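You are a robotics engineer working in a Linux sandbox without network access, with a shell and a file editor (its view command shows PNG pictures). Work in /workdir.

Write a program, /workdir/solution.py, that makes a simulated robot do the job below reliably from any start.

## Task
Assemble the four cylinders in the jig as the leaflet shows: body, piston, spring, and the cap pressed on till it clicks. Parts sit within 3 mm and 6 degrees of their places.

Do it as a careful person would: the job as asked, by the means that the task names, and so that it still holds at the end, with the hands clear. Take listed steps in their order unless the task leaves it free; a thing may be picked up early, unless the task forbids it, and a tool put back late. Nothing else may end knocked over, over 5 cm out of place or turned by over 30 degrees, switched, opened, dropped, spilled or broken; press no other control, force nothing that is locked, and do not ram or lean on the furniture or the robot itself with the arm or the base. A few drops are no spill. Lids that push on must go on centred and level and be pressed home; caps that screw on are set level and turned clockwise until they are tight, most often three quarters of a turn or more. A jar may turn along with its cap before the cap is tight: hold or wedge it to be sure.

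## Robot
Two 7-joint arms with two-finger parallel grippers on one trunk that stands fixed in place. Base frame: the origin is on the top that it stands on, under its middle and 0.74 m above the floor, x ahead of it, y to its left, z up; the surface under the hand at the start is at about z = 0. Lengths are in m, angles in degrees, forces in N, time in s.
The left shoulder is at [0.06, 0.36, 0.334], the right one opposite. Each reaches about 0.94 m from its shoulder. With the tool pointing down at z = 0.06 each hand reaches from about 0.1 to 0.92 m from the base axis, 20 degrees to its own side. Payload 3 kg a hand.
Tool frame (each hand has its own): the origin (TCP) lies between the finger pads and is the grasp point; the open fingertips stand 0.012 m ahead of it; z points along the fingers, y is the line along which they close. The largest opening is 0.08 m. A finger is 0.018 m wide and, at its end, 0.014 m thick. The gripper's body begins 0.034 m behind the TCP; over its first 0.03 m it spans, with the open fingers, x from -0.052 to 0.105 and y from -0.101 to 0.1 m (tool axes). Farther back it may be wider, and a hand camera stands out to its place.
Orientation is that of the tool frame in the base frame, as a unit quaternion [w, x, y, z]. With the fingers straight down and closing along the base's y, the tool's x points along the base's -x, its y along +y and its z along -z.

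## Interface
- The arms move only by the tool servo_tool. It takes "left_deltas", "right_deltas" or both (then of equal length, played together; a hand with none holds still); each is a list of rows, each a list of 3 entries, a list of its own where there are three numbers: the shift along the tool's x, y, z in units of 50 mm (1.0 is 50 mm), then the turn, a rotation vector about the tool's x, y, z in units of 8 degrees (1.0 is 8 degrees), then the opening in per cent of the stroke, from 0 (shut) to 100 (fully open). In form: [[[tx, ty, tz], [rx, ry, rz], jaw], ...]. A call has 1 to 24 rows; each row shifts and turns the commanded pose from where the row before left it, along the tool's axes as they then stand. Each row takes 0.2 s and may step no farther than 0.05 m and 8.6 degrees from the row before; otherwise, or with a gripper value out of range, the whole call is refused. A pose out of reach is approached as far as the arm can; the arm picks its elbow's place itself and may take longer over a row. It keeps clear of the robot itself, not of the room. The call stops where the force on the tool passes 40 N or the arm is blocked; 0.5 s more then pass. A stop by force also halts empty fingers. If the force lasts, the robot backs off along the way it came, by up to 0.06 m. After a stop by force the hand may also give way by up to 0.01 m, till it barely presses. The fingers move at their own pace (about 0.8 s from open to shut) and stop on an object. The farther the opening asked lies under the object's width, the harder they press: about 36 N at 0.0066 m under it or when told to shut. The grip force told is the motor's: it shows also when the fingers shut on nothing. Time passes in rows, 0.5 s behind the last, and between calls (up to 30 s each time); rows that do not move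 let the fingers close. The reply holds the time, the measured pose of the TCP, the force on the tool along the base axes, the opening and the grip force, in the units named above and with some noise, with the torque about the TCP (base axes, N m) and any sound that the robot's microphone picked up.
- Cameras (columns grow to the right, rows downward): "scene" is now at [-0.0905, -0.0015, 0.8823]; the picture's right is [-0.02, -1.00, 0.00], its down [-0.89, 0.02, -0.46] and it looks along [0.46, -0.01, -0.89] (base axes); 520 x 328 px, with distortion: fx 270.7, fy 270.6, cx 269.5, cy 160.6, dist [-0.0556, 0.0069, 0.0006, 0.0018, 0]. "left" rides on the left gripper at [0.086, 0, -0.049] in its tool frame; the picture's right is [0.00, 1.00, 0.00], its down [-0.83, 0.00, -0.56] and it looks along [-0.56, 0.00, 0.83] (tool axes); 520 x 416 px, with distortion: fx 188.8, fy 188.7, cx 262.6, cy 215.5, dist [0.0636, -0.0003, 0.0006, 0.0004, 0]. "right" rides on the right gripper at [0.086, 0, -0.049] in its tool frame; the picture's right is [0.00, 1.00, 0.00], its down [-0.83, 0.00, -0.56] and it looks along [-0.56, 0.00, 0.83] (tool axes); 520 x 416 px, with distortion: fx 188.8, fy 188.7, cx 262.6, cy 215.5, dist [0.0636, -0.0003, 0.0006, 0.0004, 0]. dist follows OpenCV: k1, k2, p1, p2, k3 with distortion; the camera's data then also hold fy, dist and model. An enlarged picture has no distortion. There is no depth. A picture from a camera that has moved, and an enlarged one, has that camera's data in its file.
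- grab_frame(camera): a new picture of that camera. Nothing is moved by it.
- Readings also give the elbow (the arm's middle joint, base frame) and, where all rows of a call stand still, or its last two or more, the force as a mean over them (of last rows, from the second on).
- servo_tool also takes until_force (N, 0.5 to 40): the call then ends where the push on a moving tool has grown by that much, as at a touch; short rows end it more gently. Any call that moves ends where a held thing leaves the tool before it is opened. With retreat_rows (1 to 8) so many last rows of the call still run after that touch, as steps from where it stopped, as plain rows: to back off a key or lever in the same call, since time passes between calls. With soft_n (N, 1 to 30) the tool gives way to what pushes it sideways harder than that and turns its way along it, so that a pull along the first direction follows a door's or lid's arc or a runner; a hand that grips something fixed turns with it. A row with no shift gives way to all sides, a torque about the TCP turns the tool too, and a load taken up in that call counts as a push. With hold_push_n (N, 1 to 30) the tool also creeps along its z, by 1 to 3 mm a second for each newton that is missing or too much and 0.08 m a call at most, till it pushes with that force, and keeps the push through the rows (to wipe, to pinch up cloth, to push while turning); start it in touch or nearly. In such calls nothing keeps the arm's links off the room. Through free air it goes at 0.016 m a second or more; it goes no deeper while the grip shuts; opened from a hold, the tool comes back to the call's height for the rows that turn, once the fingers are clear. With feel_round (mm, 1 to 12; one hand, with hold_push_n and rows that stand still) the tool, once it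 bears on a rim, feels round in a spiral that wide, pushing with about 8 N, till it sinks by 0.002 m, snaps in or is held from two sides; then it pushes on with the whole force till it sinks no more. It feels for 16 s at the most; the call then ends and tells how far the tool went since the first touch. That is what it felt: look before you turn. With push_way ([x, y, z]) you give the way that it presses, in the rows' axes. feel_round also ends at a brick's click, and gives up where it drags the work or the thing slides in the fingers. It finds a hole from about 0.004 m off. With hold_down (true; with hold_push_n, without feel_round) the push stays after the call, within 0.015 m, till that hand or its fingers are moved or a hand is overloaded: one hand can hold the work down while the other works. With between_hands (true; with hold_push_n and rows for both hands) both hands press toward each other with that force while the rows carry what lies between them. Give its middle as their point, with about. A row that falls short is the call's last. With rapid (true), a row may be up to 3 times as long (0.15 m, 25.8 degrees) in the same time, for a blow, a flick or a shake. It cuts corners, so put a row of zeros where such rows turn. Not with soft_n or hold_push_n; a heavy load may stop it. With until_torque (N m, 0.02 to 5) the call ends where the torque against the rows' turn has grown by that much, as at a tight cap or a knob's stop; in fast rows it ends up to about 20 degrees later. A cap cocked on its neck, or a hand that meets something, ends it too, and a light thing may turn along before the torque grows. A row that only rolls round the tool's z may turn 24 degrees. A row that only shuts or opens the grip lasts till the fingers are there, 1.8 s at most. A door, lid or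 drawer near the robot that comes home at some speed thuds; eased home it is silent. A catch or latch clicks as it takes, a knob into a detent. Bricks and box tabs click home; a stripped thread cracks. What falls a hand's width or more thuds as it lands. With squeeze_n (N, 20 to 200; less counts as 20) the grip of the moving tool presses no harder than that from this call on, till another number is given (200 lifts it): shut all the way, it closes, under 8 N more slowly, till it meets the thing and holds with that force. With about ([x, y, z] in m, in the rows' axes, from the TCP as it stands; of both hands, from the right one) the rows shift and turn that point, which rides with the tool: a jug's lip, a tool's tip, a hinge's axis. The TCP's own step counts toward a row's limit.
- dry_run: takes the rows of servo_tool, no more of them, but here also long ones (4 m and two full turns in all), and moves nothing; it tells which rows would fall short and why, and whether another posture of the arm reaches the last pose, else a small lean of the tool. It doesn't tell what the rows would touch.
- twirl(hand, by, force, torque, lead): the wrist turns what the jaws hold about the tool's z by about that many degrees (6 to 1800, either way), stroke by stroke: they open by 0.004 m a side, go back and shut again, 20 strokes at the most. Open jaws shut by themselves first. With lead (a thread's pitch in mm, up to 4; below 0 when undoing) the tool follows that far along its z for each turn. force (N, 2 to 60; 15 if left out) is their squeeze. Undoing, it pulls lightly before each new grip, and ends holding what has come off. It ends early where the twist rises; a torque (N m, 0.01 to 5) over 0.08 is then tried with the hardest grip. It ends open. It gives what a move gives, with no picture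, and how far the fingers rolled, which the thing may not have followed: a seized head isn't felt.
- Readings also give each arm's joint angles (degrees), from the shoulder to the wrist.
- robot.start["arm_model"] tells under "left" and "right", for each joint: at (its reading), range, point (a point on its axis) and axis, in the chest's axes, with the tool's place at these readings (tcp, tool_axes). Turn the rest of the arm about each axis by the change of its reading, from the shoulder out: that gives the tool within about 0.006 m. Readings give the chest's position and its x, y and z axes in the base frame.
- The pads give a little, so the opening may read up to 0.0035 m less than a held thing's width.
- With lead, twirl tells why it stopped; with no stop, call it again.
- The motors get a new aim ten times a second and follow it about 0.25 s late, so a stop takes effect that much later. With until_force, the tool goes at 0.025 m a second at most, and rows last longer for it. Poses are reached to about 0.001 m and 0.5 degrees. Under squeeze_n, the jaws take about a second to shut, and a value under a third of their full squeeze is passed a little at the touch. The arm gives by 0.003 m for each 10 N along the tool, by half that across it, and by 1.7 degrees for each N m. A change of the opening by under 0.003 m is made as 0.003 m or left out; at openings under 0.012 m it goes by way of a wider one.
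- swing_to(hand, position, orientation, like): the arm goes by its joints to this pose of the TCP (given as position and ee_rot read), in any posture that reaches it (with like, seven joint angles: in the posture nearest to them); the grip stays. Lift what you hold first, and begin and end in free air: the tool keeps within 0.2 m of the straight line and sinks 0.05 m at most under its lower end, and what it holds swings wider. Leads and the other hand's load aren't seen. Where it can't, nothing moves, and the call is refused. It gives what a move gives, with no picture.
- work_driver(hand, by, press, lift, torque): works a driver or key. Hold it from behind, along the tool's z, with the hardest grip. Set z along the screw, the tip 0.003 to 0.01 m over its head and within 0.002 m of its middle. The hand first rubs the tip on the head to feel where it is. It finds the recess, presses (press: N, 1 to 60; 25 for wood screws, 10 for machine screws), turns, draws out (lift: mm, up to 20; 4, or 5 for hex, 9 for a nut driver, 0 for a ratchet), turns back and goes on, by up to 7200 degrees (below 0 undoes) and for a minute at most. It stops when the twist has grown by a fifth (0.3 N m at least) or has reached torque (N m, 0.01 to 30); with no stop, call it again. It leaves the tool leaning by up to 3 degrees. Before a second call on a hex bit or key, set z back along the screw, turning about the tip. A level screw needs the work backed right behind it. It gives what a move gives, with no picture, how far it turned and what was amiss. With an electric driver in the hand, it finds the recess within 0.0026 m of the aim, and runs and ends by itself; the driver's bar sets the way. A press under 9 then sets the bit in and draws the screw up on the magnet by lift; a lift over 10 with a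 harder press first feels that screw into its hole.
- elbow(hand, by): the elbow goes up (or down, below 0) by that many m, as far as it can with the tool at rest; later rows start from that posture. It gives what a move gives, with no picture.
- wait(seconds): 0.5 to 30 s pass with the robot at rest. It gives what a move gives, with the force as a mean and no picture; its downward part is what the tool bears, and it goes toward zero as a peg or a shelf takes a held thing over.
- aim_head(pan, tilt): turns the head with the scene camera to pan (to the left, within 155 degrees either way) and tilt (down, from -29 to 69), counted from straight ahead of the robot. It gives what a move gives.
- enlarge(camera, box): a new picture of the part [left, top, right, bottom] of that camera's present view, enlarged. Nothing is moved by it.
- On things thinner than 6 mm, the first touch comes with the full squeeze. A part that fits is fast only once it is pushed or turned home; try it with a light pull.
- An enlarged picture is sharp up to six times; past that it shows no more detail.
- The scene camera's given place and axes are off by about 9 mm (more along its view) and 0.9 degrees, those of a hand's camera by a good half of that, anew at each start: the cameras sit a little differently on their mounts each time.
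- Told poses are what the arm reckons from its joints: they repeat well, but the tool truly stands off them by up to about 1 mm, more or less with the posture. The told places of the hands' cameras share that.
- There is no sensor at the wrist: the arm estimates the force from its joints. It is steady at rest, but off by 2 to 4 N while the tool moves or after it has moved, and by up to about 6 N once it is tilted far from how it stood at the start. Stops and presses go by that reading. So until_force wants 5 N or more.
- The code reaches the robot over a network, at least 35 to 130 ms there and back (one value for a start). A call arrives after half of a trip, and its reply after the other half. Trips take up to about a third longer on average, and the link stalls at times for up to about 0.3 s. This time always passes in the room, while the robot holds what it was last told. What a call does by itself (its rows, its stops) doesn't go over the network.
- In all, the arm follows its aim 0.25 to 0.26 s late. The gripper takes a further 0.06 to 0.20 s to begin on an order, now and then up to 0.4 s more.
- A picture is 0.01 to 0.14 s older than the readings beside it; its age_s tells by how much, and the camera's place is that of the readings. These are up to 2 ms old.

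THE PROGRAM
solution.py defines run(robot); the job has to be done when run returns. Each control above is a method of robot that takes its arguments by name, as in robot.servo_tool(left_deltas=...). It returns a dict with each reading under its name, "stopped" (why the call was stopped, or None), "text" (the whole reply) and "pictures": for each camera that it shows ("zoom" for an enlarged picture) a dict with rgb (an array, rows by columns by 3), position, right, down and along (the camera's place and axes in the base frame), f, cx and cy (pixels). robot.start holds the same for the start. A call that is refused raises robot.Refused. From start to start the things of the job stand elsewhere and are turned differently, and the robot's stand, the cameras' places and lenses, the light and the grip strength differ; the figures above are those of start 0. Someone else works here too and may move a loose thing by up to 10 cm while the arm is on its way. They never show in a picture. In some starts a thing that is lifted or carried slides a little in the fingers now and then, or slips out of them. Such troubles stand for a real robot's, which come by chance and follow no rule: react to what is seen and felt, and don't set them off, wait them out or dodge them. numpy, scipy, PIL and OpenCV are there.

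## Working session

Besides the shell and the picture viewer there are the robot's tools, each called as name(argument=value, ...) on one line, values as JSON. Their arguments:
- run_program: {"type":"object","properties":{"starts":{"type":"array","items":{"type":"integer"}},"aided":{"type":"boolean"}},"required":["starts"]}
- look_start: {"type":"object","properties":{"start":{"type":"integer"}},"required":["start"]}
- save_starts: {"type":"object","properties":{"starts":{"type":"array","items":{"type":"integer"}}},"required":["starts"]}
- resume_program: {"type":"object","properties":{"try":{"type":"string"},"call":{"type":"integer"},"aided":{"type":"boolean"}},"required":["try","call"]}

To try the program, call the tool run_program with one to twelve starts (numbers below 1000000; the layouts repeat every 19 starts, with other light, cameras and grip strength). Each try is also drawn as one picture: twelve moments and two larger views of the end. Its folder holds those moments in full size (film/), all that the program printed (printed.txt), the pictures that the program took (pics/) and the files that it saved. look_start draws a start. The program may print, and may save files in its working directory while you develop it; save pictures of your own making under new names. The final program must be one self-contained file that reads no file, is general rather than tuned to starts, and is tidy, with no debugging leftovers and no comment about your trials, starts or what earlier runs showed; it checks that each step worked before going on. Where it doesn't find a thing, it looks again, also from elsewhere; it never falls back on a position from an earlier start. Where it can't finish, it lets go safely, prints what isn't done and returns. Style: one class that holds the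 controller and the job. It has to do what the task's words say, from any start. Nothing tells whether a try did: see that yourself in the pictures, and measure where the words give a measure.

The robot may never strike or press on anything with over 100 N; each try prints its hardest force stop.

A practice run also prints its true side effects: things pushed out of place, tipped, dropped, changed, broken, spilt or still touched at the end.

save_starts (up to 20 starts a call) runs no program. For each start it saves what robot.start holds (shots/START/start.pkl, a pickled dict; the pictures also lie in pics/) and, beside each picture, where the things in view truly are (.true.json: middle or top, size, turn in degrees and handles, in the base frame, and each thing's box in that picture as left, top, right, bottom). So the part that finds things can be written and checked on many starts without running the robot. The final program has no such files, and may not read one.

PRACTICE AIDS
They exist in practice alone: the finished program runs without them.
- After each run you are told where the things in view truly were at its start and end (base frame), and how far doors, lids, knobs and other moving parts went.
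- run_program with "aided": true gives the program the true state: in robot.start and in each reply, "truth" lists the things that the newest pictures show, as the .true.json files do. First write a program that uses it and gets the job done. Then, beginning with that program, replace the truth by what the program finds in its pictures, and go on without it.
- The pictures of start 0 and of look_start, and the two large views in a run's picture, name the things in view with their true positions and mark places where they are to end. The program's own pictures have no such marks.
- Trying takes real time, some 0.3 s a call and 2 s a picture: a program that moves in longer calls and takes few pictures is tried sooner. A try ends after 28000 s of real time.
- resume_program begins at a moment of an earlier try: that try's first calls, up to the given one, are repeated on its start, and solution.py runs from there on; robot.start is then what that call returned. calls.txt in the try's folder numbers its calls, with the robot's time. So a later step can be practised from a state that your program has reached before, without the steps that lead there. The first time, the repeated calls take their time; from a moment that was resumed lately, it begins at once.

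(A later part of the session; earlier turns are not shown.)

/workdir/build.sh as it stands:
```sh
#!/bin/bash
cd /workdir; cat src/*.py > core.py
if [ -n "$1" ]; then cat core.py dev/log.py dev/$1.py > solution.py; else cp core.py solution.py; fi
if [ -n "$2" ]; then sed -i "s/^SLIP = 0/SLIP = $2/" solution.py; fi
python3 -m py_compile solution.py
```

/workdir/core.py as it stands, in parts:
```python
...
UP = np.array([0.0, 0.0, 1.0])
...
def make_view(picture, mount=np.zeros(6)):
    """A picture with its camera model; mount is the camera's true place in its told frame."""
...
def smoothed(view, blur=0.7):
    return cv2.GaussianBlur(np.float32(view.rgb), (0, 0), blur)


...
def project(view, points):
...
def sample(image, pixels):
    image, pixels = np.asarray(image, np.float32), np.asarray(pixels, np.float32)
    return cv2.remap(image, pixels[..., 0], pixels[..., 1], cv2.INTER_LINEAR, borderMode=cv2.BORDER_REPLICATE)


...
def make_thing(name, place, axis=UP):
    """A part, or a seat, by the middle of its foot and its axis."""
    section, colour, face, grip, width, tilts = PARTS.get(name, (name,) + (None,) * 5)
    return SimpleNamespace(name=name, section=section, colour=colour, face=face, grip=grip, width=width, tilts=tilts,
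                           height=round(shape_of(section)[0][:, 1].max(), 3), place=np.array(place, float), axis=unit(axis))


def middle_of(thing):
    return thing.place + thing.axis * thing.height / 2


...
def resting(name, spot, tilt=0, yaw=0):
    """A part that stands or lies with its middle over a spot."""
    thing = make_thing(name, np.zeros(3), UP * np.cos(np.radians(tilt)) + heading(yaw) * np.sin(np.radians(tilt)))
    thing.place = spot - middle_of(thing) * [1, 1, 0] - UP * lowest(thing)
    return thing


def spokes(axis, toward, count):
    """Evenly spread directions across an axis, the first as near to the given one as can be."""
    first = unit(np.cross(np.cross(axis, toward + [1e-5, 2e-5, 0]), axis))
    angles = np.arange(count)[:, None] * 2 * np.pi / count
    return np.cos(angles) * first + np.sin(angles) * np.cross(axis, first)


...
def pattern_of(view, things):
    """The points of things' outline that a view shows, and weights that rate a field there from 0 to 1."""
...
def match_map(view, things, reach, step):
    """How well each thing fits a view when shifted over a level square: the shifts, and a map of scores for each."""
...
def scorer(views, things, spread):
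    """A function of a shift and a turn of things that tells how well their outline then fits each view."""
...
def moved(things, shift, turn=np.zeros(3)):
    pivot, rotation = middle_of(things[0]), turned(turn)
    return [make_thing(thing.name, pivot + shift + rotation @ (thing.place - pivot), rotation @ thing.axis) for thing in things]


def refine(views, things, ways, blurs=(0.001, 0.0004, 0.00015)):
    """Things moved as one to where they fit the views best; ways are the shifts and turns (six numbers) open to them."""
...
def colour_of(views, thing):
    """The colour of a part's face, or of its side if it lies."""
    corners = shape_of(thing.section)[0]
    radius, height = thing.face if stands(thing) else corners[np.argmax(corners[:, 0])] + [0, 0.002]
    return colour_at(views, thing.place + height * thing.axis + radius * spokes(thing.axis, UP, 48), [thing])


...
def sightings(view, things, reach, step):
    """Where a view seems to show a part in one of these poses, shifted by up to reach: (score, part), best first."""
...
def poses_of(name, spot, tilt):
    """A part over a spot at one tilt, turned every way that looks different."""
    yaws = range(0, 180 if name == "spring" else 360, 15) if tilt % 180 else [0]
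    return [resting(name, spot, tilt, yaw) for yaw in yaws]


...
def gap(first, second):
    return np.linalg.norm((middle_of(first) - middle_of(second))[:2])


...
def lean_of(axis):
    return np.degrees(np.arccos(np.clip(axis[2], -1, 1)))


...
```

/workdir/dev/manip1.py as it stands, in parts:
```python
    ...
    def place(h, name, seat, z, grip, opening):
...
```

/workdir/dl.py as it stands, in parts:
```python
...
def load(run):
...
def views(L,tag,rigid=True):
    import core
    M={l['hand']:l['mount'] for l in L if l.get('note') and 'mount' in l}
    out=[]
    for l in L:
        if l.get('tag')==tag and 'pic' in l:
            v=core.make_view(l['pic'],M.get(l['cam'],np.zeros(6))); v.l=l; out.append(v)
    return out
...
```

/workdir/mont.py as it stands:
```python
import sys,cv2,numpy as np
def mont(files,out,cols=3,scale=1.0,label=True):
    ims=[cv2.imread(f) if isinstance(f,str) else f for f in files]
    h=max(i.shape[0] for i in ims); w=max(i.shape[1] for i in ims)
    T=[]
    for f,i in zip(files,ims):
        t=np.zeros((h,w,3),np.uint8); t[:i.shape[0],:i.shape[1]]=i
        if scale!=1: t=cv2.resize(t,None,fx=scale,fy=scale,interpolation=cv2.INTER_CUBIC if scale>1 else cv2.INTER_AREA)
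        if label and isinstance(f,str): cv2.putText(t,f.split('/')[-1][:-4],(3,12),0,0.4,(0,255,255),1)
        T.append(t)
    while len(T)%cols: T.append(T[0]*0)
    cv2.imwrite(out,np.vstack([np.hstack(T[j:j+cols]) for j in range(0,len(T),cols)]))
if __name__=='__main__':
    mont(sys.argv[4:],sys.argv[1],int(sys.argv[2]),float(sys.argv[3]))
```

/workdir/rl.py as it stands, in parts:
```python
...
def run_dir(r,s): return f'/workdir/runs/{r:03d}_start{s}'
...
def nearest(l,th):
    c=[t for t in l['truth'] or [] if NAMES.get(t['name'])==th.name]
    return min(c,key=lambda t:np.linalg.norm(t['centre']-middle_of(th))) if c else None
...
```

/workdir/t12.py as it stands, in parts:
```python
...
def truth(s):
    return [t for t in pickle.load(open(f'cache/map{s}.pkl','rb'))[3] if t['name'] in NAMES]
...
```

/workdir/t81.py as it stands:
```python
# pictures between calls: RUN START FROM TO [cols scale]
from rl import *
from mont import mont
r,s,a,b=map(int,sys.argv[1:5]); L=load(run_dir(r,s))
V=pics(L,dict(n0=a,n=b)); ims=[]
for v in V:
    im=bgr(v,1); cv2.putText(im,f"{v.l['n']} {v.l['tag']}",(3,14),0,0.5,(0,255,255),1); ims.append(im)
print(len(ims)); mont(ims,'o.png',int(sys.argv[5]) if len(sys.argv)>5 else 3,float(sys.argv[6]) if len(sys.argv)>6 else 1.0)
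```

```bash
cd /workdir && tail -8 runs/030_start115/trace.txt | cut -c1-250; cat > drops.py <<'EOF'
from rl import *
def samples(r,s):
    L=load(run_dir(r,s)); M={l['hand']:l['mount'] for l in L if l.get('note') and 'mount' in l}
    P={l['n']:l for l in L if 'pic' in l}
    def view(n,t=None):
        v=make_view(P[n]['pic'],M[P[n]['cam']]); v.l=P[n]
        if t: v.spot,v.reach,v.stand=t['spot'],t['reach'],t['stand']
        return v
    S=[l for l in L if 'tiles' in l][0]; T={t['n']:t for t in S['tiles']}; out=[]
    J={l['hand']:l['jig'] for l in L if l.get('note') and 'jig' in l}
    for l in L:
        if 'drop' in l:
            d=SimpleNamespace(s=s,name=l['drop'],truth=l['truth'],aim=l['aim'],parts=l['parts'],stock=S['parts'],seats=S['seats'],bench=np.float32(S['bench']),jig=J['left'],n=l['n'])
            d.pairs=[(view(o,T[o]),view(t['n'],t)) for o,t in l['news']]; d.views=[view(n) for n in l['views']]
            for v in d.views[::-1]:
                t=nearest(v.l,make_thing(d.name,d.truth['centre']))
                if t: d.truth=t; break
            d.at=np.array(d.truth['centre']); out.append(d)
    return out
EOF
cat > t82.py <<'EOF'
from drops import *
from mont import mont
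D=samples(30,int(sys.argv[1])); ims=[]
def warped(new,old):
    h,w=new.rgb.shape[:2]; u=np.stack(np.meshgrid(np.arange(w),np.arange(h)),-1)
    rays=np.dstack([(u-new.centre)/new.focal,np.ones((h,w))])@new.axes.T
    return sample(old.rgb,project(old,new.place+rays*((0.01-new.place[2])/rays[...,2:])))
for k in map(int,sys.argv[2:]):
    old,new=D[k].pairs[0]; w=warped(new,old); print(D[k].name,D[k].at,np.round((new.place-old.place)*1e3,1),new.rgb.shape)
    d=np.log(cv2.GaussianBlur(np.float32(new.rgb),(0,0),1)+15)-np.log(cv2.GaussianBlur(w,(0,0),1)+15)
    print(np.median(d,(0,1)),np.percentile(abs(d-np.median(d,(0,1))).max(2),[50,80,90,95]))
    ims+=[bgr(old),bgr(new),np.uint8(np.clip(128+400*d,0,255))[...,::-1]]
mont(ims,'o.png',3)
EOF
python3 t82.py 110 2 7 11
```

```text
DROP {'name': 'large black piston', 'centre': [0.311, 0.06, 0.026], 'size': [0.029, 0.029, 0.039], 'yaw': -17.0, 'tilt': 99, 'foot_top_z': [0.002, 0.049]} [90, 87, 99] [175, 177, 179, 181] 8.900000000000006
DROP {'name': 'small silver piston', 'centre': [0.268, -0.099, 0.008], 'size': [0.023, 0.023, 0.039], 'yaw': 107.0, 'tilt': 103, 'foot_top_z': [-0.01, 0.025]} [99, 102, 90] [203, 205, 207, 209] 7.399999999999977
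DROP {'name': 'silver cylinder body', 'centre': [0.361, 0.169, 0.013], 'size': [0.04, 0.04, 0.025], 'yaw': -129.0, 'tilt': 180, 'foot_top_z': [0.0, 0.025]} [31, 40, 34] [234, 236, 238, 240] 8.199999999999989
  #252 servo_tool t=338.8 left p=[0.4506, -0.0476, 0.1428] F=[0.8, -1.3, -1.9] op=0.0636/0.2 q=[ 38.  24.   1. 115.  33.  57.  46.] stop=None ['heard: thud']
DROP {'name': 'return spring', 'centre': [0.318, -0.074, 0.007], 'size': [0.014, 0.014, 0.014], 'yaw': 111.0, 'tilt': 0, 'foot_top_z': [0.0, 0.014]} [99, 90, 102] [267, 269, 271, 273] 6.900000000000034
DROP {'name': 'small silver piston', 'centre': [0.344, -0.179, 0.012], 'size': [0.023, 0.023, 0.039], 'yaw': -15.0, 'tilt': 103, 'foot_top_z': [-0.008, 0.032]} [110, 99, 113] [295, 297, 299, 301] 8.199999999999989
DROP {'name': 'blue end cap', 'centre': [0.298, -0.022, 0.02], 'size': [0.04, 0.04, 0.012], 'yaw': 20.0, 'tilt': 180, 'foot_top_z': [0.014, 0.026]} [90, 99, 87] [325, 327, 329, 331] 6.699999999999989
  #436 servo_tool t=643.0 left p=[0.3166, 0.0155, 0.1252] F=[0.0, -1.9, -0.8] op=0.0644/0.1 q=[ 57.  54.  -1.  83.  -5. 128.  -4.] stop=None ['heard: thud']
black body [0.29  0.394 0.024] [ 0.   1.4 -0.2] (417, 520, 3)
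[-0.0354 -0.0354 -0.0348] [0.0219 0.0593 0.1285 0.2967]
black body [0.504 0.488 0.02 ] [-0.6 -0.6 -2. ] (417, 520, 3)
[0.013  0.0133 0.0128] [0.0163 0.0545 0.1211 0.3223]
black piston [ 0.383 -0.016  0.014] [-0.1 -0.1  0. ] (417, 520, 3)
[0.1017 0.1014 0.1031] [0.0308 0.1158 0.3652 0.7572]
```

View /workdir/o.png

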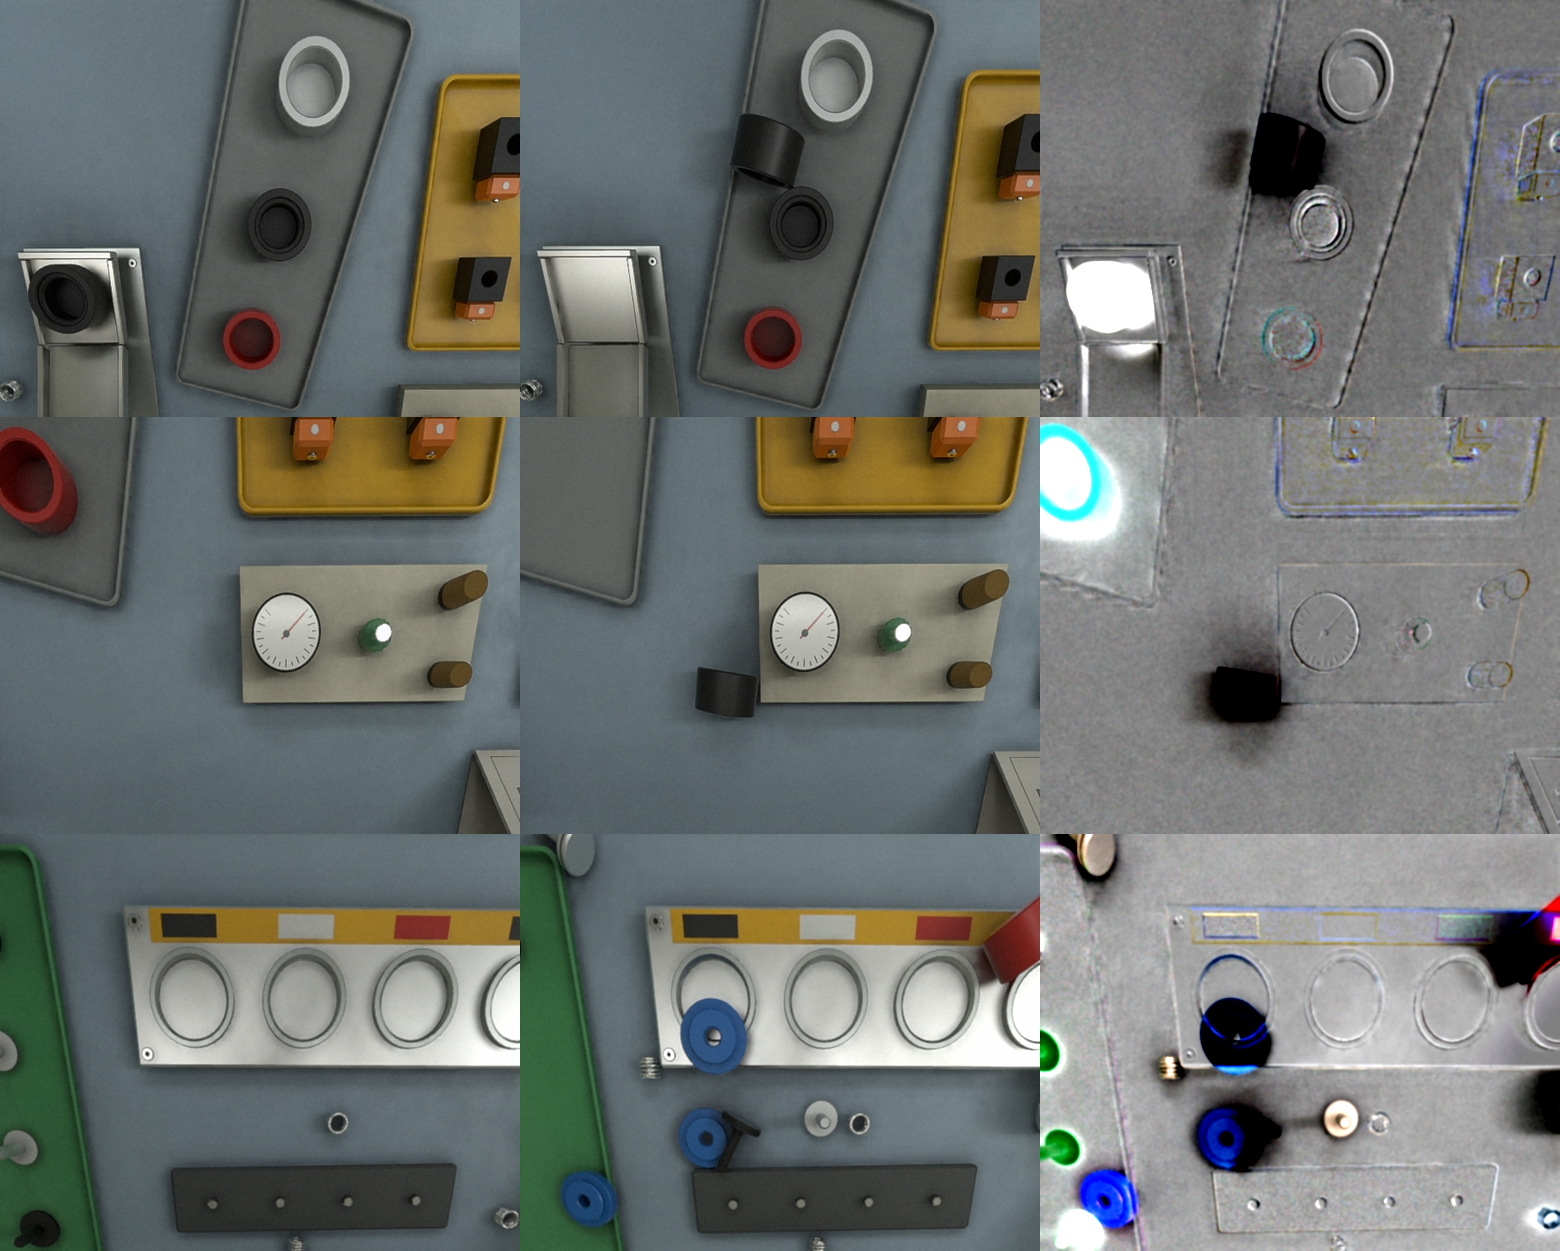

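```bash
cd /workdir && grep -n "stop=[^N]\|Trace\|Error" runs/030_start115/trace.txt | cut -c1-200 | head; cat > t83.py <<'EOF'
from drops import *
L=load(run_dir(30,115))
for l in L:
    if 'pic' in l and l['n']>325: print(l['n'],l['cam'],None if l['truth'] is None else len(l['truth']),np.round(l['pic']['position'],2),end='; ')
EOF
python3 t83.py; python3 t81.py 30 115 331 375 3 0.7
```

```text
327 right 16 [ 0.35 -0.08  0.16]; 329 right 16 [0.36 0.07 0.21]; 331 right 16 [0.22 0.02 0.16]; 337 left 16 [ 0.25 -0.28  0.17]; 350 left 0 [0.3  0.01 0.3 ]; 352 left 0 [ 0.22 -0.26  0.17]; 369 left 0 [ 0.42 -0.15  0.3 ]; 372 left 0 [0.53 0.42 0.18]; 383 left 0 [0.4  0.36 0.3 ]; 386 left 0 [ 0.39 -0.28  0.17]; 398 left 0 [ 0.25 -0.18  0.3 ]; 400 left 0 [ 0.24 -0.15  0.18]; 411 left 0 [ 0.26 -0.23  0.3 ]; 413 left 0 [0.47 0.4  0.18]; 424 left 0 [0.26 0.19 0.3 ]; 426 left 0 [0.47 0.07 0.28]; 440 left 0 [0.32 0.02 0.3 ]; 5
```

View /workdir/o.png

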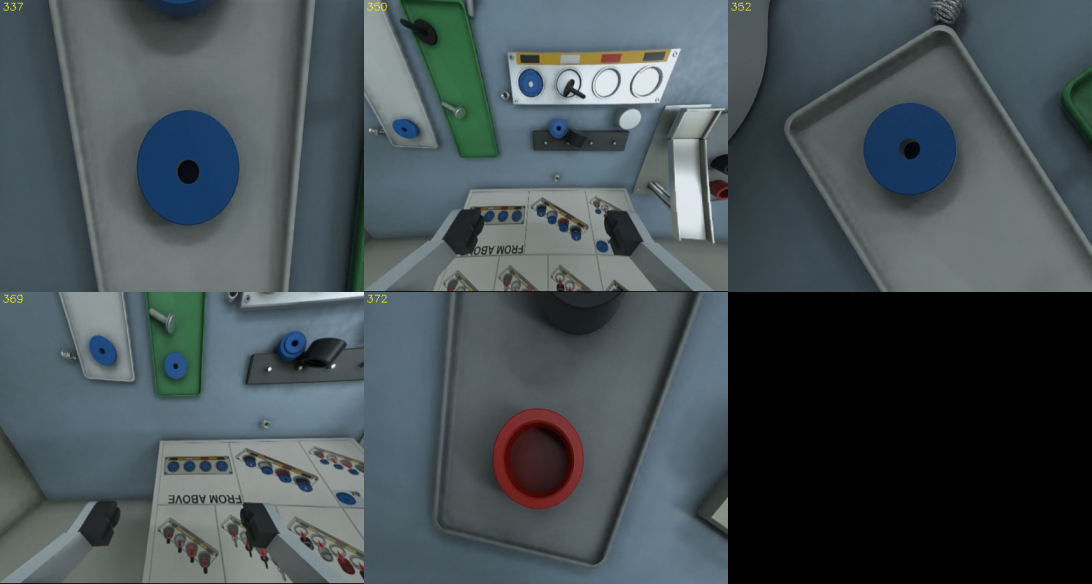

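```bash
cd /workdir && ./build.sh && cat > new1.py <<'EOF'
from drops import *
def only_changes(view, earlier, spots):
    """A view with all blurred out that an earlier one from its stand shows alike, save around these spots."""
    pixels = np.moveaxis(np.indices(view.rgb.shape[:2])[::-1], 0, -1)
    rays = np.dstack([(pixels - view.centre) / view.focal, np.ones(pixels.shape[:2])]) @ view.axes.T
    places = view.place + rays * (0.01 - view.place[2]) / rays[..., 2:]
    now, then = np.log(smoothed(view, 1) + 15), np.log(sample(smoothed(earlier, 1), project(earlier, places)) + 15)
    then += np.median(now - then)
    beyond = np.maximum(now - cv2.dilate(then, np.ones((3, 3))), cv2.erode(then, np.ones((3, 3))) - now).max(2)
    changed = cv2.morphologyEx(np.float32(beyond > 0.08), cv2.MORPH_OPEN, np.ones((2, 2)))
    for spot in spots:
        changed[np.linalg.norm((places - spot)[..., :2], axis=2) < 0.03] = 1
    share = cv2.GaussianBlur(cv2.dilate(changed, np.ones((13, 13))), (0, 0), 2)[..., None]
    view.rgb = np.uint8(share * view.rgb + (1 - share) * smoothed(view, 6))
    return view
def tilts_of(name):
    return {'spring':(0,90),'silver piston':(0,20,90,103),'black piston':(0,20,92,108)}.get(name,(0,20,90,160,180))
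def is_open(d,thing):
    return all(gap(thing,o)>0.4*(thing.width+o.width)*0.6 for o in d.parts if o.name==thing.name or True)
if __name__=='__main__':
  for s in map(int,sys.argv[1:]):
    for k,d in enumerate(samples(30,s)):
        o=[]; t0=time.time()
        for old,new in d.pairs[:2]:
            only_changes(new,old,[middle_of(t) for t in d.stock if t.name==d.name])
            seen=[x for tilt in tilts_of(d.name) for x in sightings(new,poses_of(d.name,new.spot+UP*0.004,tilt),new.reach,0.001) if is_open(d,x[1])]
            seen.sort(key=lambda x:-x[0]); keep=[]
            for x in seen:
                if all(gap(x[1],y[1])>0.02 for y in keep): keep.append(x)
            o.append(' '.join(f"{sc:.2f}"+(f"T{lean_of(t.axis):.0f}" if np.linalg.norm((middle_of(t)-d.at)[:2])<0.015 else '-')+('' if colour_of([new],t)==t.colour else 'c') for sc,t in keep[:4]))
        print(s,k,d.name,d.truth['tilt'],round(d.at[2]*1e3),'|',' | '.join(o),flush=True)
EOF
(python3 new1.py 108 109 110 111 > a.txt & python3 new1.py 112 113 114 115 > b.txt; wait); cat a.txt b.txt | sort -k3,4 -s | cut -c1-130
```

```text
108 7 black body 164 32 | 0.83T160 0.57-c 0.47-c 0.36-c | 0.62T160 0.32-
109 5 black body 0 66 | 0.47-c 0.40-c 0.35- 0.35- | 0.42- 0.39-c 0.37-c 0.36-c
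109 9 black body 0 41 | 0.37-c 0.33-c 0.33-c 0.33-c | 0.45- 0.42- 0.34-c 0.32-c
110 2 black body 90 24 | 0.46T90 0.46-c 0.42-c 0.39-c | 0.38T160 0.36- 0.33-c
110 7 black body 90 20 | 0.44T160 0.40- 0.39-c | 0.41-c 0.41T160 0.39- 0.38-
111 7 black body 90 20 | 0.44-c 0.43T160 0.35-c 0.33-c | 0.38-c 0.32- 0.30-c
111 11 black body 0 13 | 0.63T20 | 0.64T0
112 6 black body 92 20 | 0.40-c 0.40T160 0.39-c 0.37-c | 0.39T160 0.34-c 0.32-c 0.31-c
112 10 black body 0 13 | 0.79T0 0.36- | 0.81T0 0.41-c 0.40-c 0.38-
113 5 black body 0 13 | 0.72T180 0.35- 0.30-c | 0.68T20 0.35-c 0.33-
113 10 black body 23 20 | 0.68T0 0.43- 0.43- 0.43- | 0.48T160 0.38- 0.33-c 0.33-
114 1 black body 180 13 | 0.73T180 0.36- 0.34-c 0.31- | 0.73T180 0.43- 0.33-c 0.33-c
114 4 black body 0 13 | 0.52T160 | 0.48T180
115 0 black body 89 30 | 0.45T90 0.31- 0.30- | 0.47T160 0.37-
108 2 black piston 102 11 | 0.44T0 | 0.76- 0.39T20 0.33-
108 8 black piston 108 9 | 0.43- 0.40- 0.39- 0.39-c | 0.43-c 0.32-c
109 4 black piston 0 20 | 0.54T20 0.51- 0.45- 0.41- | 0.49- 0.45T20 0.44- 0.41-c
110 11 black piston 92 14 | 0.41T108c 0.41- 0.34-c 0.34-c | 0.47T108c 0.45- 0.32-c 0.32-c
110 12 black piston 108 9 | 0.46T108 0.34-c 0.34-c 0.33-c | 0.51T108 0.43- 0.34- 0.33-c
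111 0 black piston 19 27 | 0.49T20 0.35- 0.35- | 0.43T20 0.31-
111 12 black piston 108 9 | 0.40- 0.35-c 0.32T20 0.31-c | 0.42- 0.39- 0.36T0 0.35-c
112 4 black piston 99 16 | 0.45- 0.44- 0.41-c 0.37-c | 0.46- 0.38- 0.35- 0.34-
112 12 black piston 0 24 | 0.45-c 0.45T0 0.42- 0.39- | 0.55T0 0.33-
113 1 black piston 108 9 | 0.34T108 0.32- | 
113 7 black piston 95 13 | 0.46T92 0.44-c 0.36- 0.33-c | 0.55-c 0.43T108
114 12 black piston 91 14 | 0.46- 0.44T92 0.41- 0.41- | 0.56T92 0.33-
114 13 black piston 108 9 | 0.40- 0.38T0c 0.37- 0.35- | 0.43-c 0.42-c 0.39-c 0.37-c
115 1 black piston 99 26 | 0.53T92 0.40-c | 0.40-c
108 1 cap 0 16 | 0.70T0 0.41-c | 0.59T0 0.53-c 0.46-c
108 6 cap 0 6 | 0.72T0 0.31-c | 0.79T0 0.32-c 0.31-c 0.30-c
108 9 cap 0 13 | 0.66T0 0.46-c 0.37-c 0.32-c | 0.71T0 0.47-c 0.39-c 0.36-c
108 12 cap 0 6 | 0.66T0 0.51-c 0.33-c | 0.47T0 0.39-c 0.39-c 0.39-c
111 4 cap 0 6 | 0.72T0 0.34-c | 0.68T0 0.34-c
111 13 cap 0 10 | 0.80T0 | 0.79T0 0.50- 0.46- 0.37-c
112 11 cap 0 6 | 0.70T0 0.52-c 0.51-c 0.45-c | 0.49-c 0.37-c 0.34-c 0.31T20
112 5 cap 12 13 | 0.64T0 0.49-c 0.48-c 0.36-c | 0.60T20 0.48-c 0.47-
113 9 cap 13 9 | 0.67T0 0.42-c 0.36-c 0.36-c | 0.55T0 0.45- 0.45-c 0.44-
114 7 cap 13 13 | 0.66T0 0.56-c 0.44-c 0.43-c | 0.55-c 0.50T0 0.37-c
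111 6 cap 15 9 | 0.67T0 0.38-c 0.35-c 0.35-c | 0.59T20 0.47- 0.46- 0.37-c
112 3 cap 15 9 | 0.58T0 0.43-c 0.33- | 0.63T0 0.49- 0.46-c 0.33-
110 4 cap 169 14 | 0.52T160 0.41-c 0.41-c 0.37-c | 0.52T180 0.34-c 0.34- 0.32-c
112 2 cap 169 14 | 0.56T180 0.33-c | 0.63T180 0.41- 0.38-
114 10 cap 17 14 | 0.62T0 0.58-c 0.40-c 0.39-c | 0.58T0 0.55-c 0.42-c 0.41-c
109 6 cap 171 13 | 0.67T180 0.60-c 0.56-c 0.53-c | 0.71T20 0.56-c 0.54-c 0.51-c
109 8 cap 180 6 | 0.61T180 0.49-c | 0.72T180 0.55-c 0.53-c 0.49-c
110 1 cap 180 27 | 0.54T160c 0.34-c | 0.54T20 0.33- 0.31- 0.31-c
110 5 cap 180 6 | 0.60T0 0.35-c 0.33- 0.33-c | 0.72T180 0.33- 0.33- 0.33-c
110 9 cap 180 6 | 0.68T180 0.38-c 0.32-c | 0.57-c 0.57T0 0.33-c 0.32-c
113 2 cap 180 6 | 0.66T180 | 0.60T180 0.34-c
114 0 cap 180 6 | 0.58T180 0.30-c | 0.63T160 0.41-c 0.41-c
115 6 cap 180 20 | 0.74T0 0.51-c 0.37-c 0.36-c | 0.75T0 0.50-c 0.47-c 0.46-c
114 3 cap 22 11 | 0.62T20 0.55-c 0.43-c 0.40-c | 0.56-c 0.39-c 0.38-c 0.31-c
113 6 cap 31 12 | 0.44-c 0.43-c 0.42-c 0.41T20 | 0.52T20 0.45-c 0.41-c 0.36-c
113 0 cap 4 11 | 0.77T0 0.53-c 0.32-c 0.31-c | 0.73T0 0.53-c
111 3 cap 6 11 | 0.73T0 0.35-c 0.34-c 0.32-c | 0.64T0
109 2 cap 90 20 | 0.60-c 0.54-c 0.54-c 0.52-c | 0.54-c 0.53-c 0.49-c 0.40-c
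108 0 red body 158 51 | 0.53-c 0.43-c 0.40-c 0.39-c | 0.41- 0.38- 0.38T160c 0.33-c
109 10 red body 90 20 | 0.57T90 0.40-c 0.39-c 0.36-c | 0.45-c 0.31-c 0.31-c
110 6 red body 90 34 | 0.50-c 0.38T160 0.38-c 0.34-c | 0.48T160 0.37-c 0.35-c 0.35-c
111 10 red body 0 13 | 0.70T0 0.41-c 0.38-c | 0.67T0 0.44-c 0.34-c 0.34-c
112 1 red body 0 13 | 0.72T0 0.32-c 0.30-c | 0.71T0
113 8 red body 180 13 | 0.67T180 0.49-c 0.36-c 0.36-c | 0.55T160 0.40-c
114 5 red body 0 13 | 0.70T180 0.39-c | 0.69T0 0.44-c 0.39-c 0.35-c
108 3 silver body 26 19 | 0.62T160 0.33- | 0.58T180 0.52- 0.32-
109 1 silver body 180 13 | 0.77T180 0.37- 0.36-c 0.36- | 0.64T160 0.38- 0.36- 0.31-
110 10 silver body 90 20 | 0.46- 0.46- 0.43- 0.42- | 0.51- 0.50T160c 0.40- 0.40-c
111 8 silver body 0 13 | 0.71T0 0.32-c 0.31- 0.30- | 0.86T180 0.32-
112 0 silver body 180 17 | 0.47-c 0.36-c 0.33- 0.31- | 0.59T160 0.47-c 0.44-c 0.36-
113 3 silver body 0 13 | 0.82T180 0.44- 0.37-c 0.36- | 0.83T180 0.44-
114 9 silver body 180 23 | 0.81T180 0.58- 0.42-c 0.37-c | 0.86T180 0.39-c 0.34- 0.32-
115 3 silver body 180 13 | 0.69T180 0.64-c 0.34- 0.32-c | 0.70T180 0.51- 0.50- 0.47-
108 5 silver piston 103 8 | 0.58T90 0.44-c 0.37-c | 0.47T20c 0.43- 0.37-c 0.33-
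108 10 silver piston 0 24 | 0.54T0 0.42- 0.37- 0.35-c | 0.72T20 0.41-c 0.37-c 0.36-
109 0 silver piston 103 12 | 0.48T90c 0.46-c 0.45- 0.36-c | 0.60T90 0.46-c 0.40- 0.34-
109 7 silver piston 0 20 | 0.53T0 0.31-c | 
110 0 silver piston 0 20 | 0.68T0 | 
110 3 silver piston 103 8 | 0.40-c 0.38- | 0.40-c 0.35-
111 1 silver piston 0 24 | 0.58T0 0.33-c | 0.75T20 0.36-
111 5 silver piston 103 12 | 0.48T90 0.46- 0.34-c | 0.46T20c 0.43-c 0.32-c
112 8 silver piston 87 12 | 0.56T90c 0.40-c 0.32-c 0.31-c | 0.47-c 0.47T103 0.41-c 0.41-
112 13 silver piston 0 20 | 0.55T0 0.34-c 0.33-c 0.33-c | 0.59T20 0.33-c
113 12 silver piston 103 8 | 0.73- 0.48T90 0.38-c | 0.58- 0.46T90 0.42-c 0.37-c
114 2 silver piston 103 12 | 0.55T103c 0.39-c 0.37- 0.32-c | 0.59T90 0.31-c
114 8 silver piston 103 12 | 0.57T103 0.49-c 0.39-c 0.35-c | 0.60T103 0.37-c 0.34-c 0.34-c
115 2 silver piston 103 8 | 0.47T20 0.45- 0.34-c 0.30-c | 0.54T20c 0.38-c
115 5 silver piston 103 12 | 0.54T90 0.35-c | 0.51T103 0.50- 0.37-c 0.34-c
113 11 spring 0 7 | 0.87T0 0.47- | 0.53- 0.22-
114 6 spring 0 11 | 0.78T0c 0.37-c | 0.85T0
115 4 spring 0 7 | 0.88T0 | 0.64T0
109 3 spring 180 7 | 0.66T0 | 0.50T0
112 7 spring 180 21 | 0.34- 0.33T0 0.33-c 0.24-c | 0.25- 0.24T90 0.17-c
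114 11 spring 180 7 | 0.68T0 | 0.66T0
108 4 spring 90 7 | 0.76T90 | 0.74T90 0.33-c
108 11 spring 90 7 |  | 0.33-
110 8 spring 90 7 | 0.53T90 0.17-c | 0.51T90 0.35- 0.17-
111 2 spring 90 10 | 0.58T90c | 0.67T90c
111 9 spring 90 7 | 0.69T90 | 0.68T90c 0.29-c 0.21-c 0.20-
112 9 spring 90 7 | 0.73T90 | 0.39- 0.36-c 0.34- 0.23-c
113 4 spring 90 7 | 0.69T90 | 0.71T90c 0.23- 0.12-
```

```bash
cd /workdir && cat > new2.py <<'EOF'
from drops import *
from mont import mont
def evidence(views, thing, chance=0.25):
    return sum((scorer([v],[thing],0.0004)()[0]-chance)*len(pattern_of(v,[thing])[0]) for v in views)
def all_ways(thing):
    turns=spokes(thing.axis,UP,4)[:2]/0.02
    return np.vstack([np.eye(6)[:3],np.c_[np.zeros((2,3)),turns]])
def guesses(name):
    lying={'silver piston':98,'black piston':102}.get(name,90)
    g=[(0,0)]+[(22,y) for y in range(0,360,45)]+[(lying,y) for y in range(0,360,15)]
    if 'piston' not in name: g+=[(180,0)]+[(158,y) for y in range(0,360,45)]
    return g
def identify(views,name,point,floors,step=0.0015,top=6):
    cands=[]
    for floor in floors:
        things=[resting(name,np.append(point[:2],floor),t,y) for t,y in guesses(name)]
        maps=0
        for v in views:
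            shifts,m=match_map(v,things,0.018,step); maps=maps+m
        for th,m in zip(things,maps):
            i=np.unravel_index(np.argmax(m),m.shape); cands.append((m[i]/len(views),moved([th],shifts[i])[0]))
    cands.sort(key=lambda c:-c[0]); keep=[]
    for sc,th in cands:
        if len(keep)<top and all(th.axis@o.axis<0.85 or gap(th,o)>0.008 for _,o in keep): keep.append((sc,th))
    out=[]
    for sc,th in keep:
        th,=refine(views,[th],all_ways(th),(0.001,0.0004))
        out.append((evidence(views,th),scorer(views,[th],0.0004)().mean(),sc,th))
    return sorted(out,key=lambda o:-o[0])
if __name__=='__main__':
  R={}
  for s in map(int,sys.argv[2:]):
    for k,d in enumerate(samples(30,s)):
        if d.name=='spring' or not d.views: continue
        t0=time.time(); out=identify(d.views,d.name,d.aim,(0.002,0.009,0.016)); R[s,k]=out
        def ok(th): return np.linalg.norm(middle_of(th)-d.at)<0.004 and abs(lean_of(th.axis)-d.truth['tilt'])<10
        print(s,k,d.name,d.truth['tilt'],round(d.at[2]*1e3),len(d.views),'OK ' if ok(out[0][3]) else 'BAD',colour_of(d.views,out[0][3])==out[0][3].colour and ' ' or 'c',' '.join(f"{e:.0f}/{m:.2f}/{sc:.2f}@{lean_of(th.axis):.0f}"+'*'*ok(th) for e,m,sc,th in out[:3]),f'{time.time()-t0:.0f}s',flush=True)
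  pickle.dump(R,open(sys.argv[1],'wb'))
EOF
export OMP_NUM_THREADS=1 OPENBLAS_NUM_THREADS=1; (python3 new2.py a.pkl 108 109 110 111 > a.txt & python3 new2.py b.pkl 112 113 114 115 > b.txt; wait); cat a.txt b.txt | sort -k3,4 -s | cut -c1-130 | grep -v " 0 [0-9]* 4 OK"; cat a.txt b.txt | grep -c OK
```

```text
0Traceback (most recent call last):
  File "/workdir/new2.py", line 37, in <module>
    print(s,k,d.name,d.truth['tilt'],round(d.at[2]*1e3),len(d.views),'OK ' if ok(out[0][3]) else 'BAD',colour_of(d.views,out[0][3])==out[0][3].colour and ' ' or 'c',' '.join(f"{e:.0f}/{m:.2f}/{sc:.2f}@{lean_of(th.axis):.0f}"+'*'*ok(th) for e,m,sc,th in out[:3]),f'{time.time()-t0:.0f}s',flush=True)
                                                                                                                                                                     ~~~~~~~~^^^^^^^^^^^^^^^^^^^^^^^^^^^^^^^^^^^^^^^^^^^^^^^^^^^^^^^^^^^^^^^^^^^^^^^^^^^^^^^^^^^^^^^^
  File "/workdir/new2.py", line 37, in <genexpr>
    print(s,k,d.name,d.truth['tilt'],round(d.at[2]*1e3),len(d.views),'OK ' if ok(out[0][3]) else 'BAD',colour_of(d.views,out[0][3])==out[0][3].colour and ' ' or 'c',' '.join(f"{e:.0f}/{m:.2f}/{sc:.2f}@{lean_of(th.axis):.0f}"+'*'*ok(th) for e,m,sc,th in out[:3]),f'{time.time()-t0:.0f}s',flush=True)
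                                                                                                                                                                                                                                 ~~~^~~~~~~
TypeError: can't multiply sequence by non-int of type 'numpy.bool'
Traceback (most recent call last):
  File "/workdir/new2.py", line 37, in <module>
    print(s,k,d.name,d.truth['tilt'],round(d.at[2]*1e3),len(d.views),'OK ' if ok(out[0][3]) else 'BAD',colour_of(d.views,out[0][3])==out[0][3].colour and ' ' or 'c',' '.join(f"{e:.0f}/{m:.2f}/{sc:.2f}@{lean_of(th.axis):.0f}"+'*'*ok(th) for e,m,sc,th in out[:3]),f'{time.time()-t0:.0f}s',flush=True)
                                                                                                                                                                     ~~~~~~~~^^^^^^^^^^^^^^^^^^^^^^^^^^^^^^^^^^^^^^^^^^^^^^^^^^^^^^^^^^^^^^^^^^^^^^^^^^^^^^^^^^^^^^^^
  File "/workdir/new2.py", line 37, in <genexpr>
    print(s,k,d.name,d.truth['tilt'],round(d.at[2]*1e3),len(d.views),'OK ' if ok(out[0][3]) else 'BAD',colour_of(d.views,out[0][3])==out[0][3].colour and ' ' or 'c',' '.join(f"{e:.0f}/{m:.2f}/{sc:.2f}@{lean_of(th.axis):.0f}"+'*'*ok(th) for e,m,sc,th in out[:3]),f'{time.time()-t0:.0f}s',flush=True)
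                                                                                                                                                                                                                                 ~~~^~~~~~~
TypeError: can't multiply sequence by non-int of type 'numpy.bool'
```

```bash
cd /workdir && sed -i 's/def ok(th): return \(.*\)$/def ok(th): return bool(\1)/' new2.py; export OMP_NUM_THREADS=1 OPENBLAS_NUM_THREADS=1; (python3 new2.py a.pkl 108 109 110 111 > a.txt & python3 new2.py b.pkl 112 113 114 115 > b.txt; wait); cat a.txt b.txt | sort -k3,4 -s | cut -c1-130 | grep -v " 0 [0-9]* 4 OK"; cat a.txt b.txt | grep -c OK
```

```text
108 7 black body 164 32 4 OK    264/0.73/0.57@164* 181/0.36/0.28@16 26/0.31/0.34@167 5s
109 5 black body 0 66 4 BAD   31/0.31/0.36@166 23/0.29/0.39@165 3/0.30/0.40@174 4s
110 2 black body 90 24 4 OK    263/0.56/0.57@90* 175/0.53/0.54@90* 2/0.26/0.31@154 4s
110 7 black body 90 20 4 OK    334/0.65/0.44@92* 247/0.62/0.43@89* -8/0.23/0.34@174 5s
111 7 black body 90 20 4 OK    332/0.69/0.56@89* 228/0.58/0.48@91* 58/0.36/0.34@159 4s
112 6 black body 92 20 4 OK    394/0.68/0.48@92* 266/0.63/0.41@89* 9/0.26/0.38@157 4s
113 10 black body 23 20 4 OK    746/0.71/0.73@23* 746/0.71/0.40@23* 210/0.62/0.57@157 4s
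114 1 black body 180 13 4 OK    175/0.66/0.65@179* 55/0.28/0.30@0 20/0.29/0.20@115 4s
115 0 black body 89 30 4 OK    316/0.59/0.55@89* 209/0.60/0.52@91* 15/0.28/0.35@170 5s
108 2 black piston 102 11 4 OK    220/0.63/0.47@103* 32/0.30/0.18@77 -32/0.20/0.20@17 3s
108 8 black piston 108 9 4 OK    194/0.59/0.43@109* 33/0.30/0.19@71 -68/0.14/0.15@99 3s
110 11 black piston 92 14 4 OK    212/0.59/0.54@92* 45/0.33/0.29@87 28/0.29/0.28@16 3s
110 12 black piston 108 9 4 OK    193/0.59/0.50@108* -28/0.20/0.22@99 -29/0.19/0.24@98 3s
111 0 black piston 19 27 4 OK    267/0.67/0.64@18* -15/0.24/0.23@27 -38/0.19/0.17@105 3s
111 12 black piston 108 9 4 OK    228/0.67/0.38@108* -56/0.16/0.17@4 -66/0.15/0.13@44 3s
112 4 black piston 99 16 4 OK    191/0.58/0.51@99* 14/0.27/0.20@85 -21/0.22/0.22@97 3s
113 1 black piston 108 9 4 OK    224/0.65/0.41@109* -44/0.17/0.20@110 -58/0.15/0.18@93 3s
113 7 black piston 95 13 4 OK    244/0.66/0.57@95* 45/0.32/0.28@84 45/0.32/0.24@84 3s
114 12 black piston 91 14 4 OK    200/0.58/0.52@91* 24/0.29/0.29@83 -16/0.22/0.24@90 3s
114 13 black piston 108 9 4 OK    149/0.52/0.37@108* -21/0.22/0.24@97 -37/0.19/0.16@92 3s
115 1 black piston 99 26 4 OK    228/0.63/0.55@99* 74/0.37/0.27@80 -8/0.24/0.26@110 3s
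112 5 cap 12 13 4 OK    265/0.62/0.56@10* 153/0.40/0.47@171 -97/0.14/0.14@85 4s
113 9 cap 13 9 4 OK    321/0.69/0.62@13* 218/0.47/0.44@168 -60/0.19/0.17@92 4s
114 7 cap 13 13 4 OK    305/0.67/0.62@12* 218/0.47/0.48@168 -35/0.21/0.16@84 4s
111 6 cap 15 9 4 OK    319/0.69/0.59@15* 209/0.46/0.46@166 -56/0.18/0.23@85 4s
112 3 cap 15 9 4 OK    297/0.66/0.55@14* 175/0.42/0.39@167 -64/0.17/0.16@76 4s
110 4 cap 169 14 4 OK    354/0.62/0.61@171* 243/0.59/0.58@10 239/0.59/0.46@9 4s
112 2 cap 169 14 4 OK    352/0.60/0.64@170* 265/0.62/0.50@10 262/0.61/0.60@10 5s
114 10 cap 17 14 4 OK    326/0.70/0.46@17* 325/0.69/0.65@17* 214/0.46/0.44@164 4s
109 6 cap 171 13 4 OK    383/0.65/0.71@172* 281/0.66/0.69@8 280/0.66/0.57@8 3s
109 8 cap 180 6 4 OK    348/0.61/0.61@179* 241/0.60/0.15@1 241/0.60/0.50@1 4s
110 1 cap 180 27 4 OK    350/0.62/0.53@179* 255/0.62/0.62@1 -80/0.16/0.15@77 4s
110 5 cap 180 6 4 OK    364/0.64/0.72@180* 263/0.63/0.58@1 -105/0.10/0.13@97 4s
110 9 cap 180 6 4 OK    344/0.61/0.63@179* 262/0.63/0.51@1 -106/0.13/0.15@86 4s
113 2 cap 180 6 4 OK    380/0.65/0.73@180* 259/0.62/0.58@1 -103/0.13/0.16@81 4s
114 0 cap 180 6 4 OK    380/0.62/0.78@179* 267/0.62/0.66@2 -43/0.20/0.21@79 4s
115 6 cap 180 20 4 OK    405/0.68/0.80@177* 323/0.72/0.77@2 92/0.37/0.19@49 4s
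114 3 cap 22 11 4 OK    281/0.63/0.56@22* 281/0.63/0.40@22* 172/0.42/0.44@158 4s
113 6 cap 31 12 4 OK    305/0.67/0.37@30* 305/0.67/0.60@30* 201/0.45/0.40@150 4s
113 0 cap 4 11 4 OK    284/0.66/0.62@4* 190/0.46/0.49@176 -74/0.17/0.15@70 4s
111 3 cap 6 11 4 OK    312/0.71/0.63@6* 197/0.46/0.53@174 -65/0.16/0.13@42 4s
109 2 cap 90 20 4 OK    285/0.58/0.44@90* 211/0.51/0.38@90* -69/0.19/0.22@87 4s
108 0 red body 158 51 4 BAD   59/0.36/0.42@166 -5/0.24/0.30@161 -24/0.21/0.27@161 6s
109 10 red body 90 20 4 OK    291/0.68/0.48@91* 230/0.57/0.47@89* 2/0.25/0.32@156 4s
110 6 red body 90 34 4 OK    202/0.56/0.43@88* 159/0.49/0.37@92* 7/0.27/0.30@163 4s
113 8 red body 180 13 4 OK    167/0.65/0.64@177* 158/0.38/0.37@2 -16/0.24/0.22@113 4s
108 3 silver body 26 19 4 OK    496/0.65/0.65@26* 495/0.65/0.32@26* 250/0.71/0.69@154 4s
109 1 silver body 180 13 4 OK    208/0.70/0.65@180* 165/0.38/0.38@0 -11/0.25/0.18@113 4s
110 10 silver body 90 20 4 OK    219/0.50/0.43@91* 128/0.47/0.43@89* 12/0.27/0.31@167 4s
112 0 silver body 180 17 4 OK    19/0.29/0.34@179* -56/0.16/0.18@92 -69/0.13/0.16@157 4s
114 9 silver body 180 23 4 OK  c 244/0.80/0.79@180* 206/0.42/0.48@1 5/0.26/0.22@119 4s
115 3 silver body 180 13 4 OK    228/0.75/0.69@180* 216/0.43/0.42@1 26/0.30/0.22@115 4s
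108 5 silver piston 103 8 4 OK  c 216/0.65/0.52@104* 103/0.43/0.31@76 -22/0.22/0.27@105 3s
109 0 silver piston 103 12 4 OK  c 213/0.65/0.60@104* 82/0.39/0.29@76 -25/0.20/0.20@122 3s
110 3 silver piston 103 8 4 OK  c 170/0.57/0.46@101* 170/0.57/0.22@101* 62/0.36/0.26@80 3s
111 5 silver piston 103 12 4 OK  c 230/0.68/0.49@104* 80/0.39/0.26@77 -0/0.25/0.24@18 3s
112 8 silver piston 87 12 4 OK  c 174/0.56/0.49@88* 88/0.41/0.39@92 -48/0.17/0.20@25 3s
113 12 silver piston 103 8 4 BAD   62/0.36/0.40@91 53/0.34/0.25@78 -30/0.20/0.25@89 3s
114 2 silver piston 103 12 4 OK  c 217/0.65/0.58@105* 72/0.38/0.27@75 -49/0.16/0.16@119 3s
114 8 silver piston 103 12 4 OK    179/0.57/0.58@101* 64/0.36/0.32@84 -4/0.24/0.29@94 3s
115 2 silver piston 103 8 4 OK  c 188/0.60/0.52@104* 187/0.60/0.29@104* 187/0.60/0.23@104* 3s
115 5 silver piston 103 12 4 OK  c 206/0.63/0.62@104* 89/0.40/0.29@76 -46/0.17/0.19@9 3s
83
```

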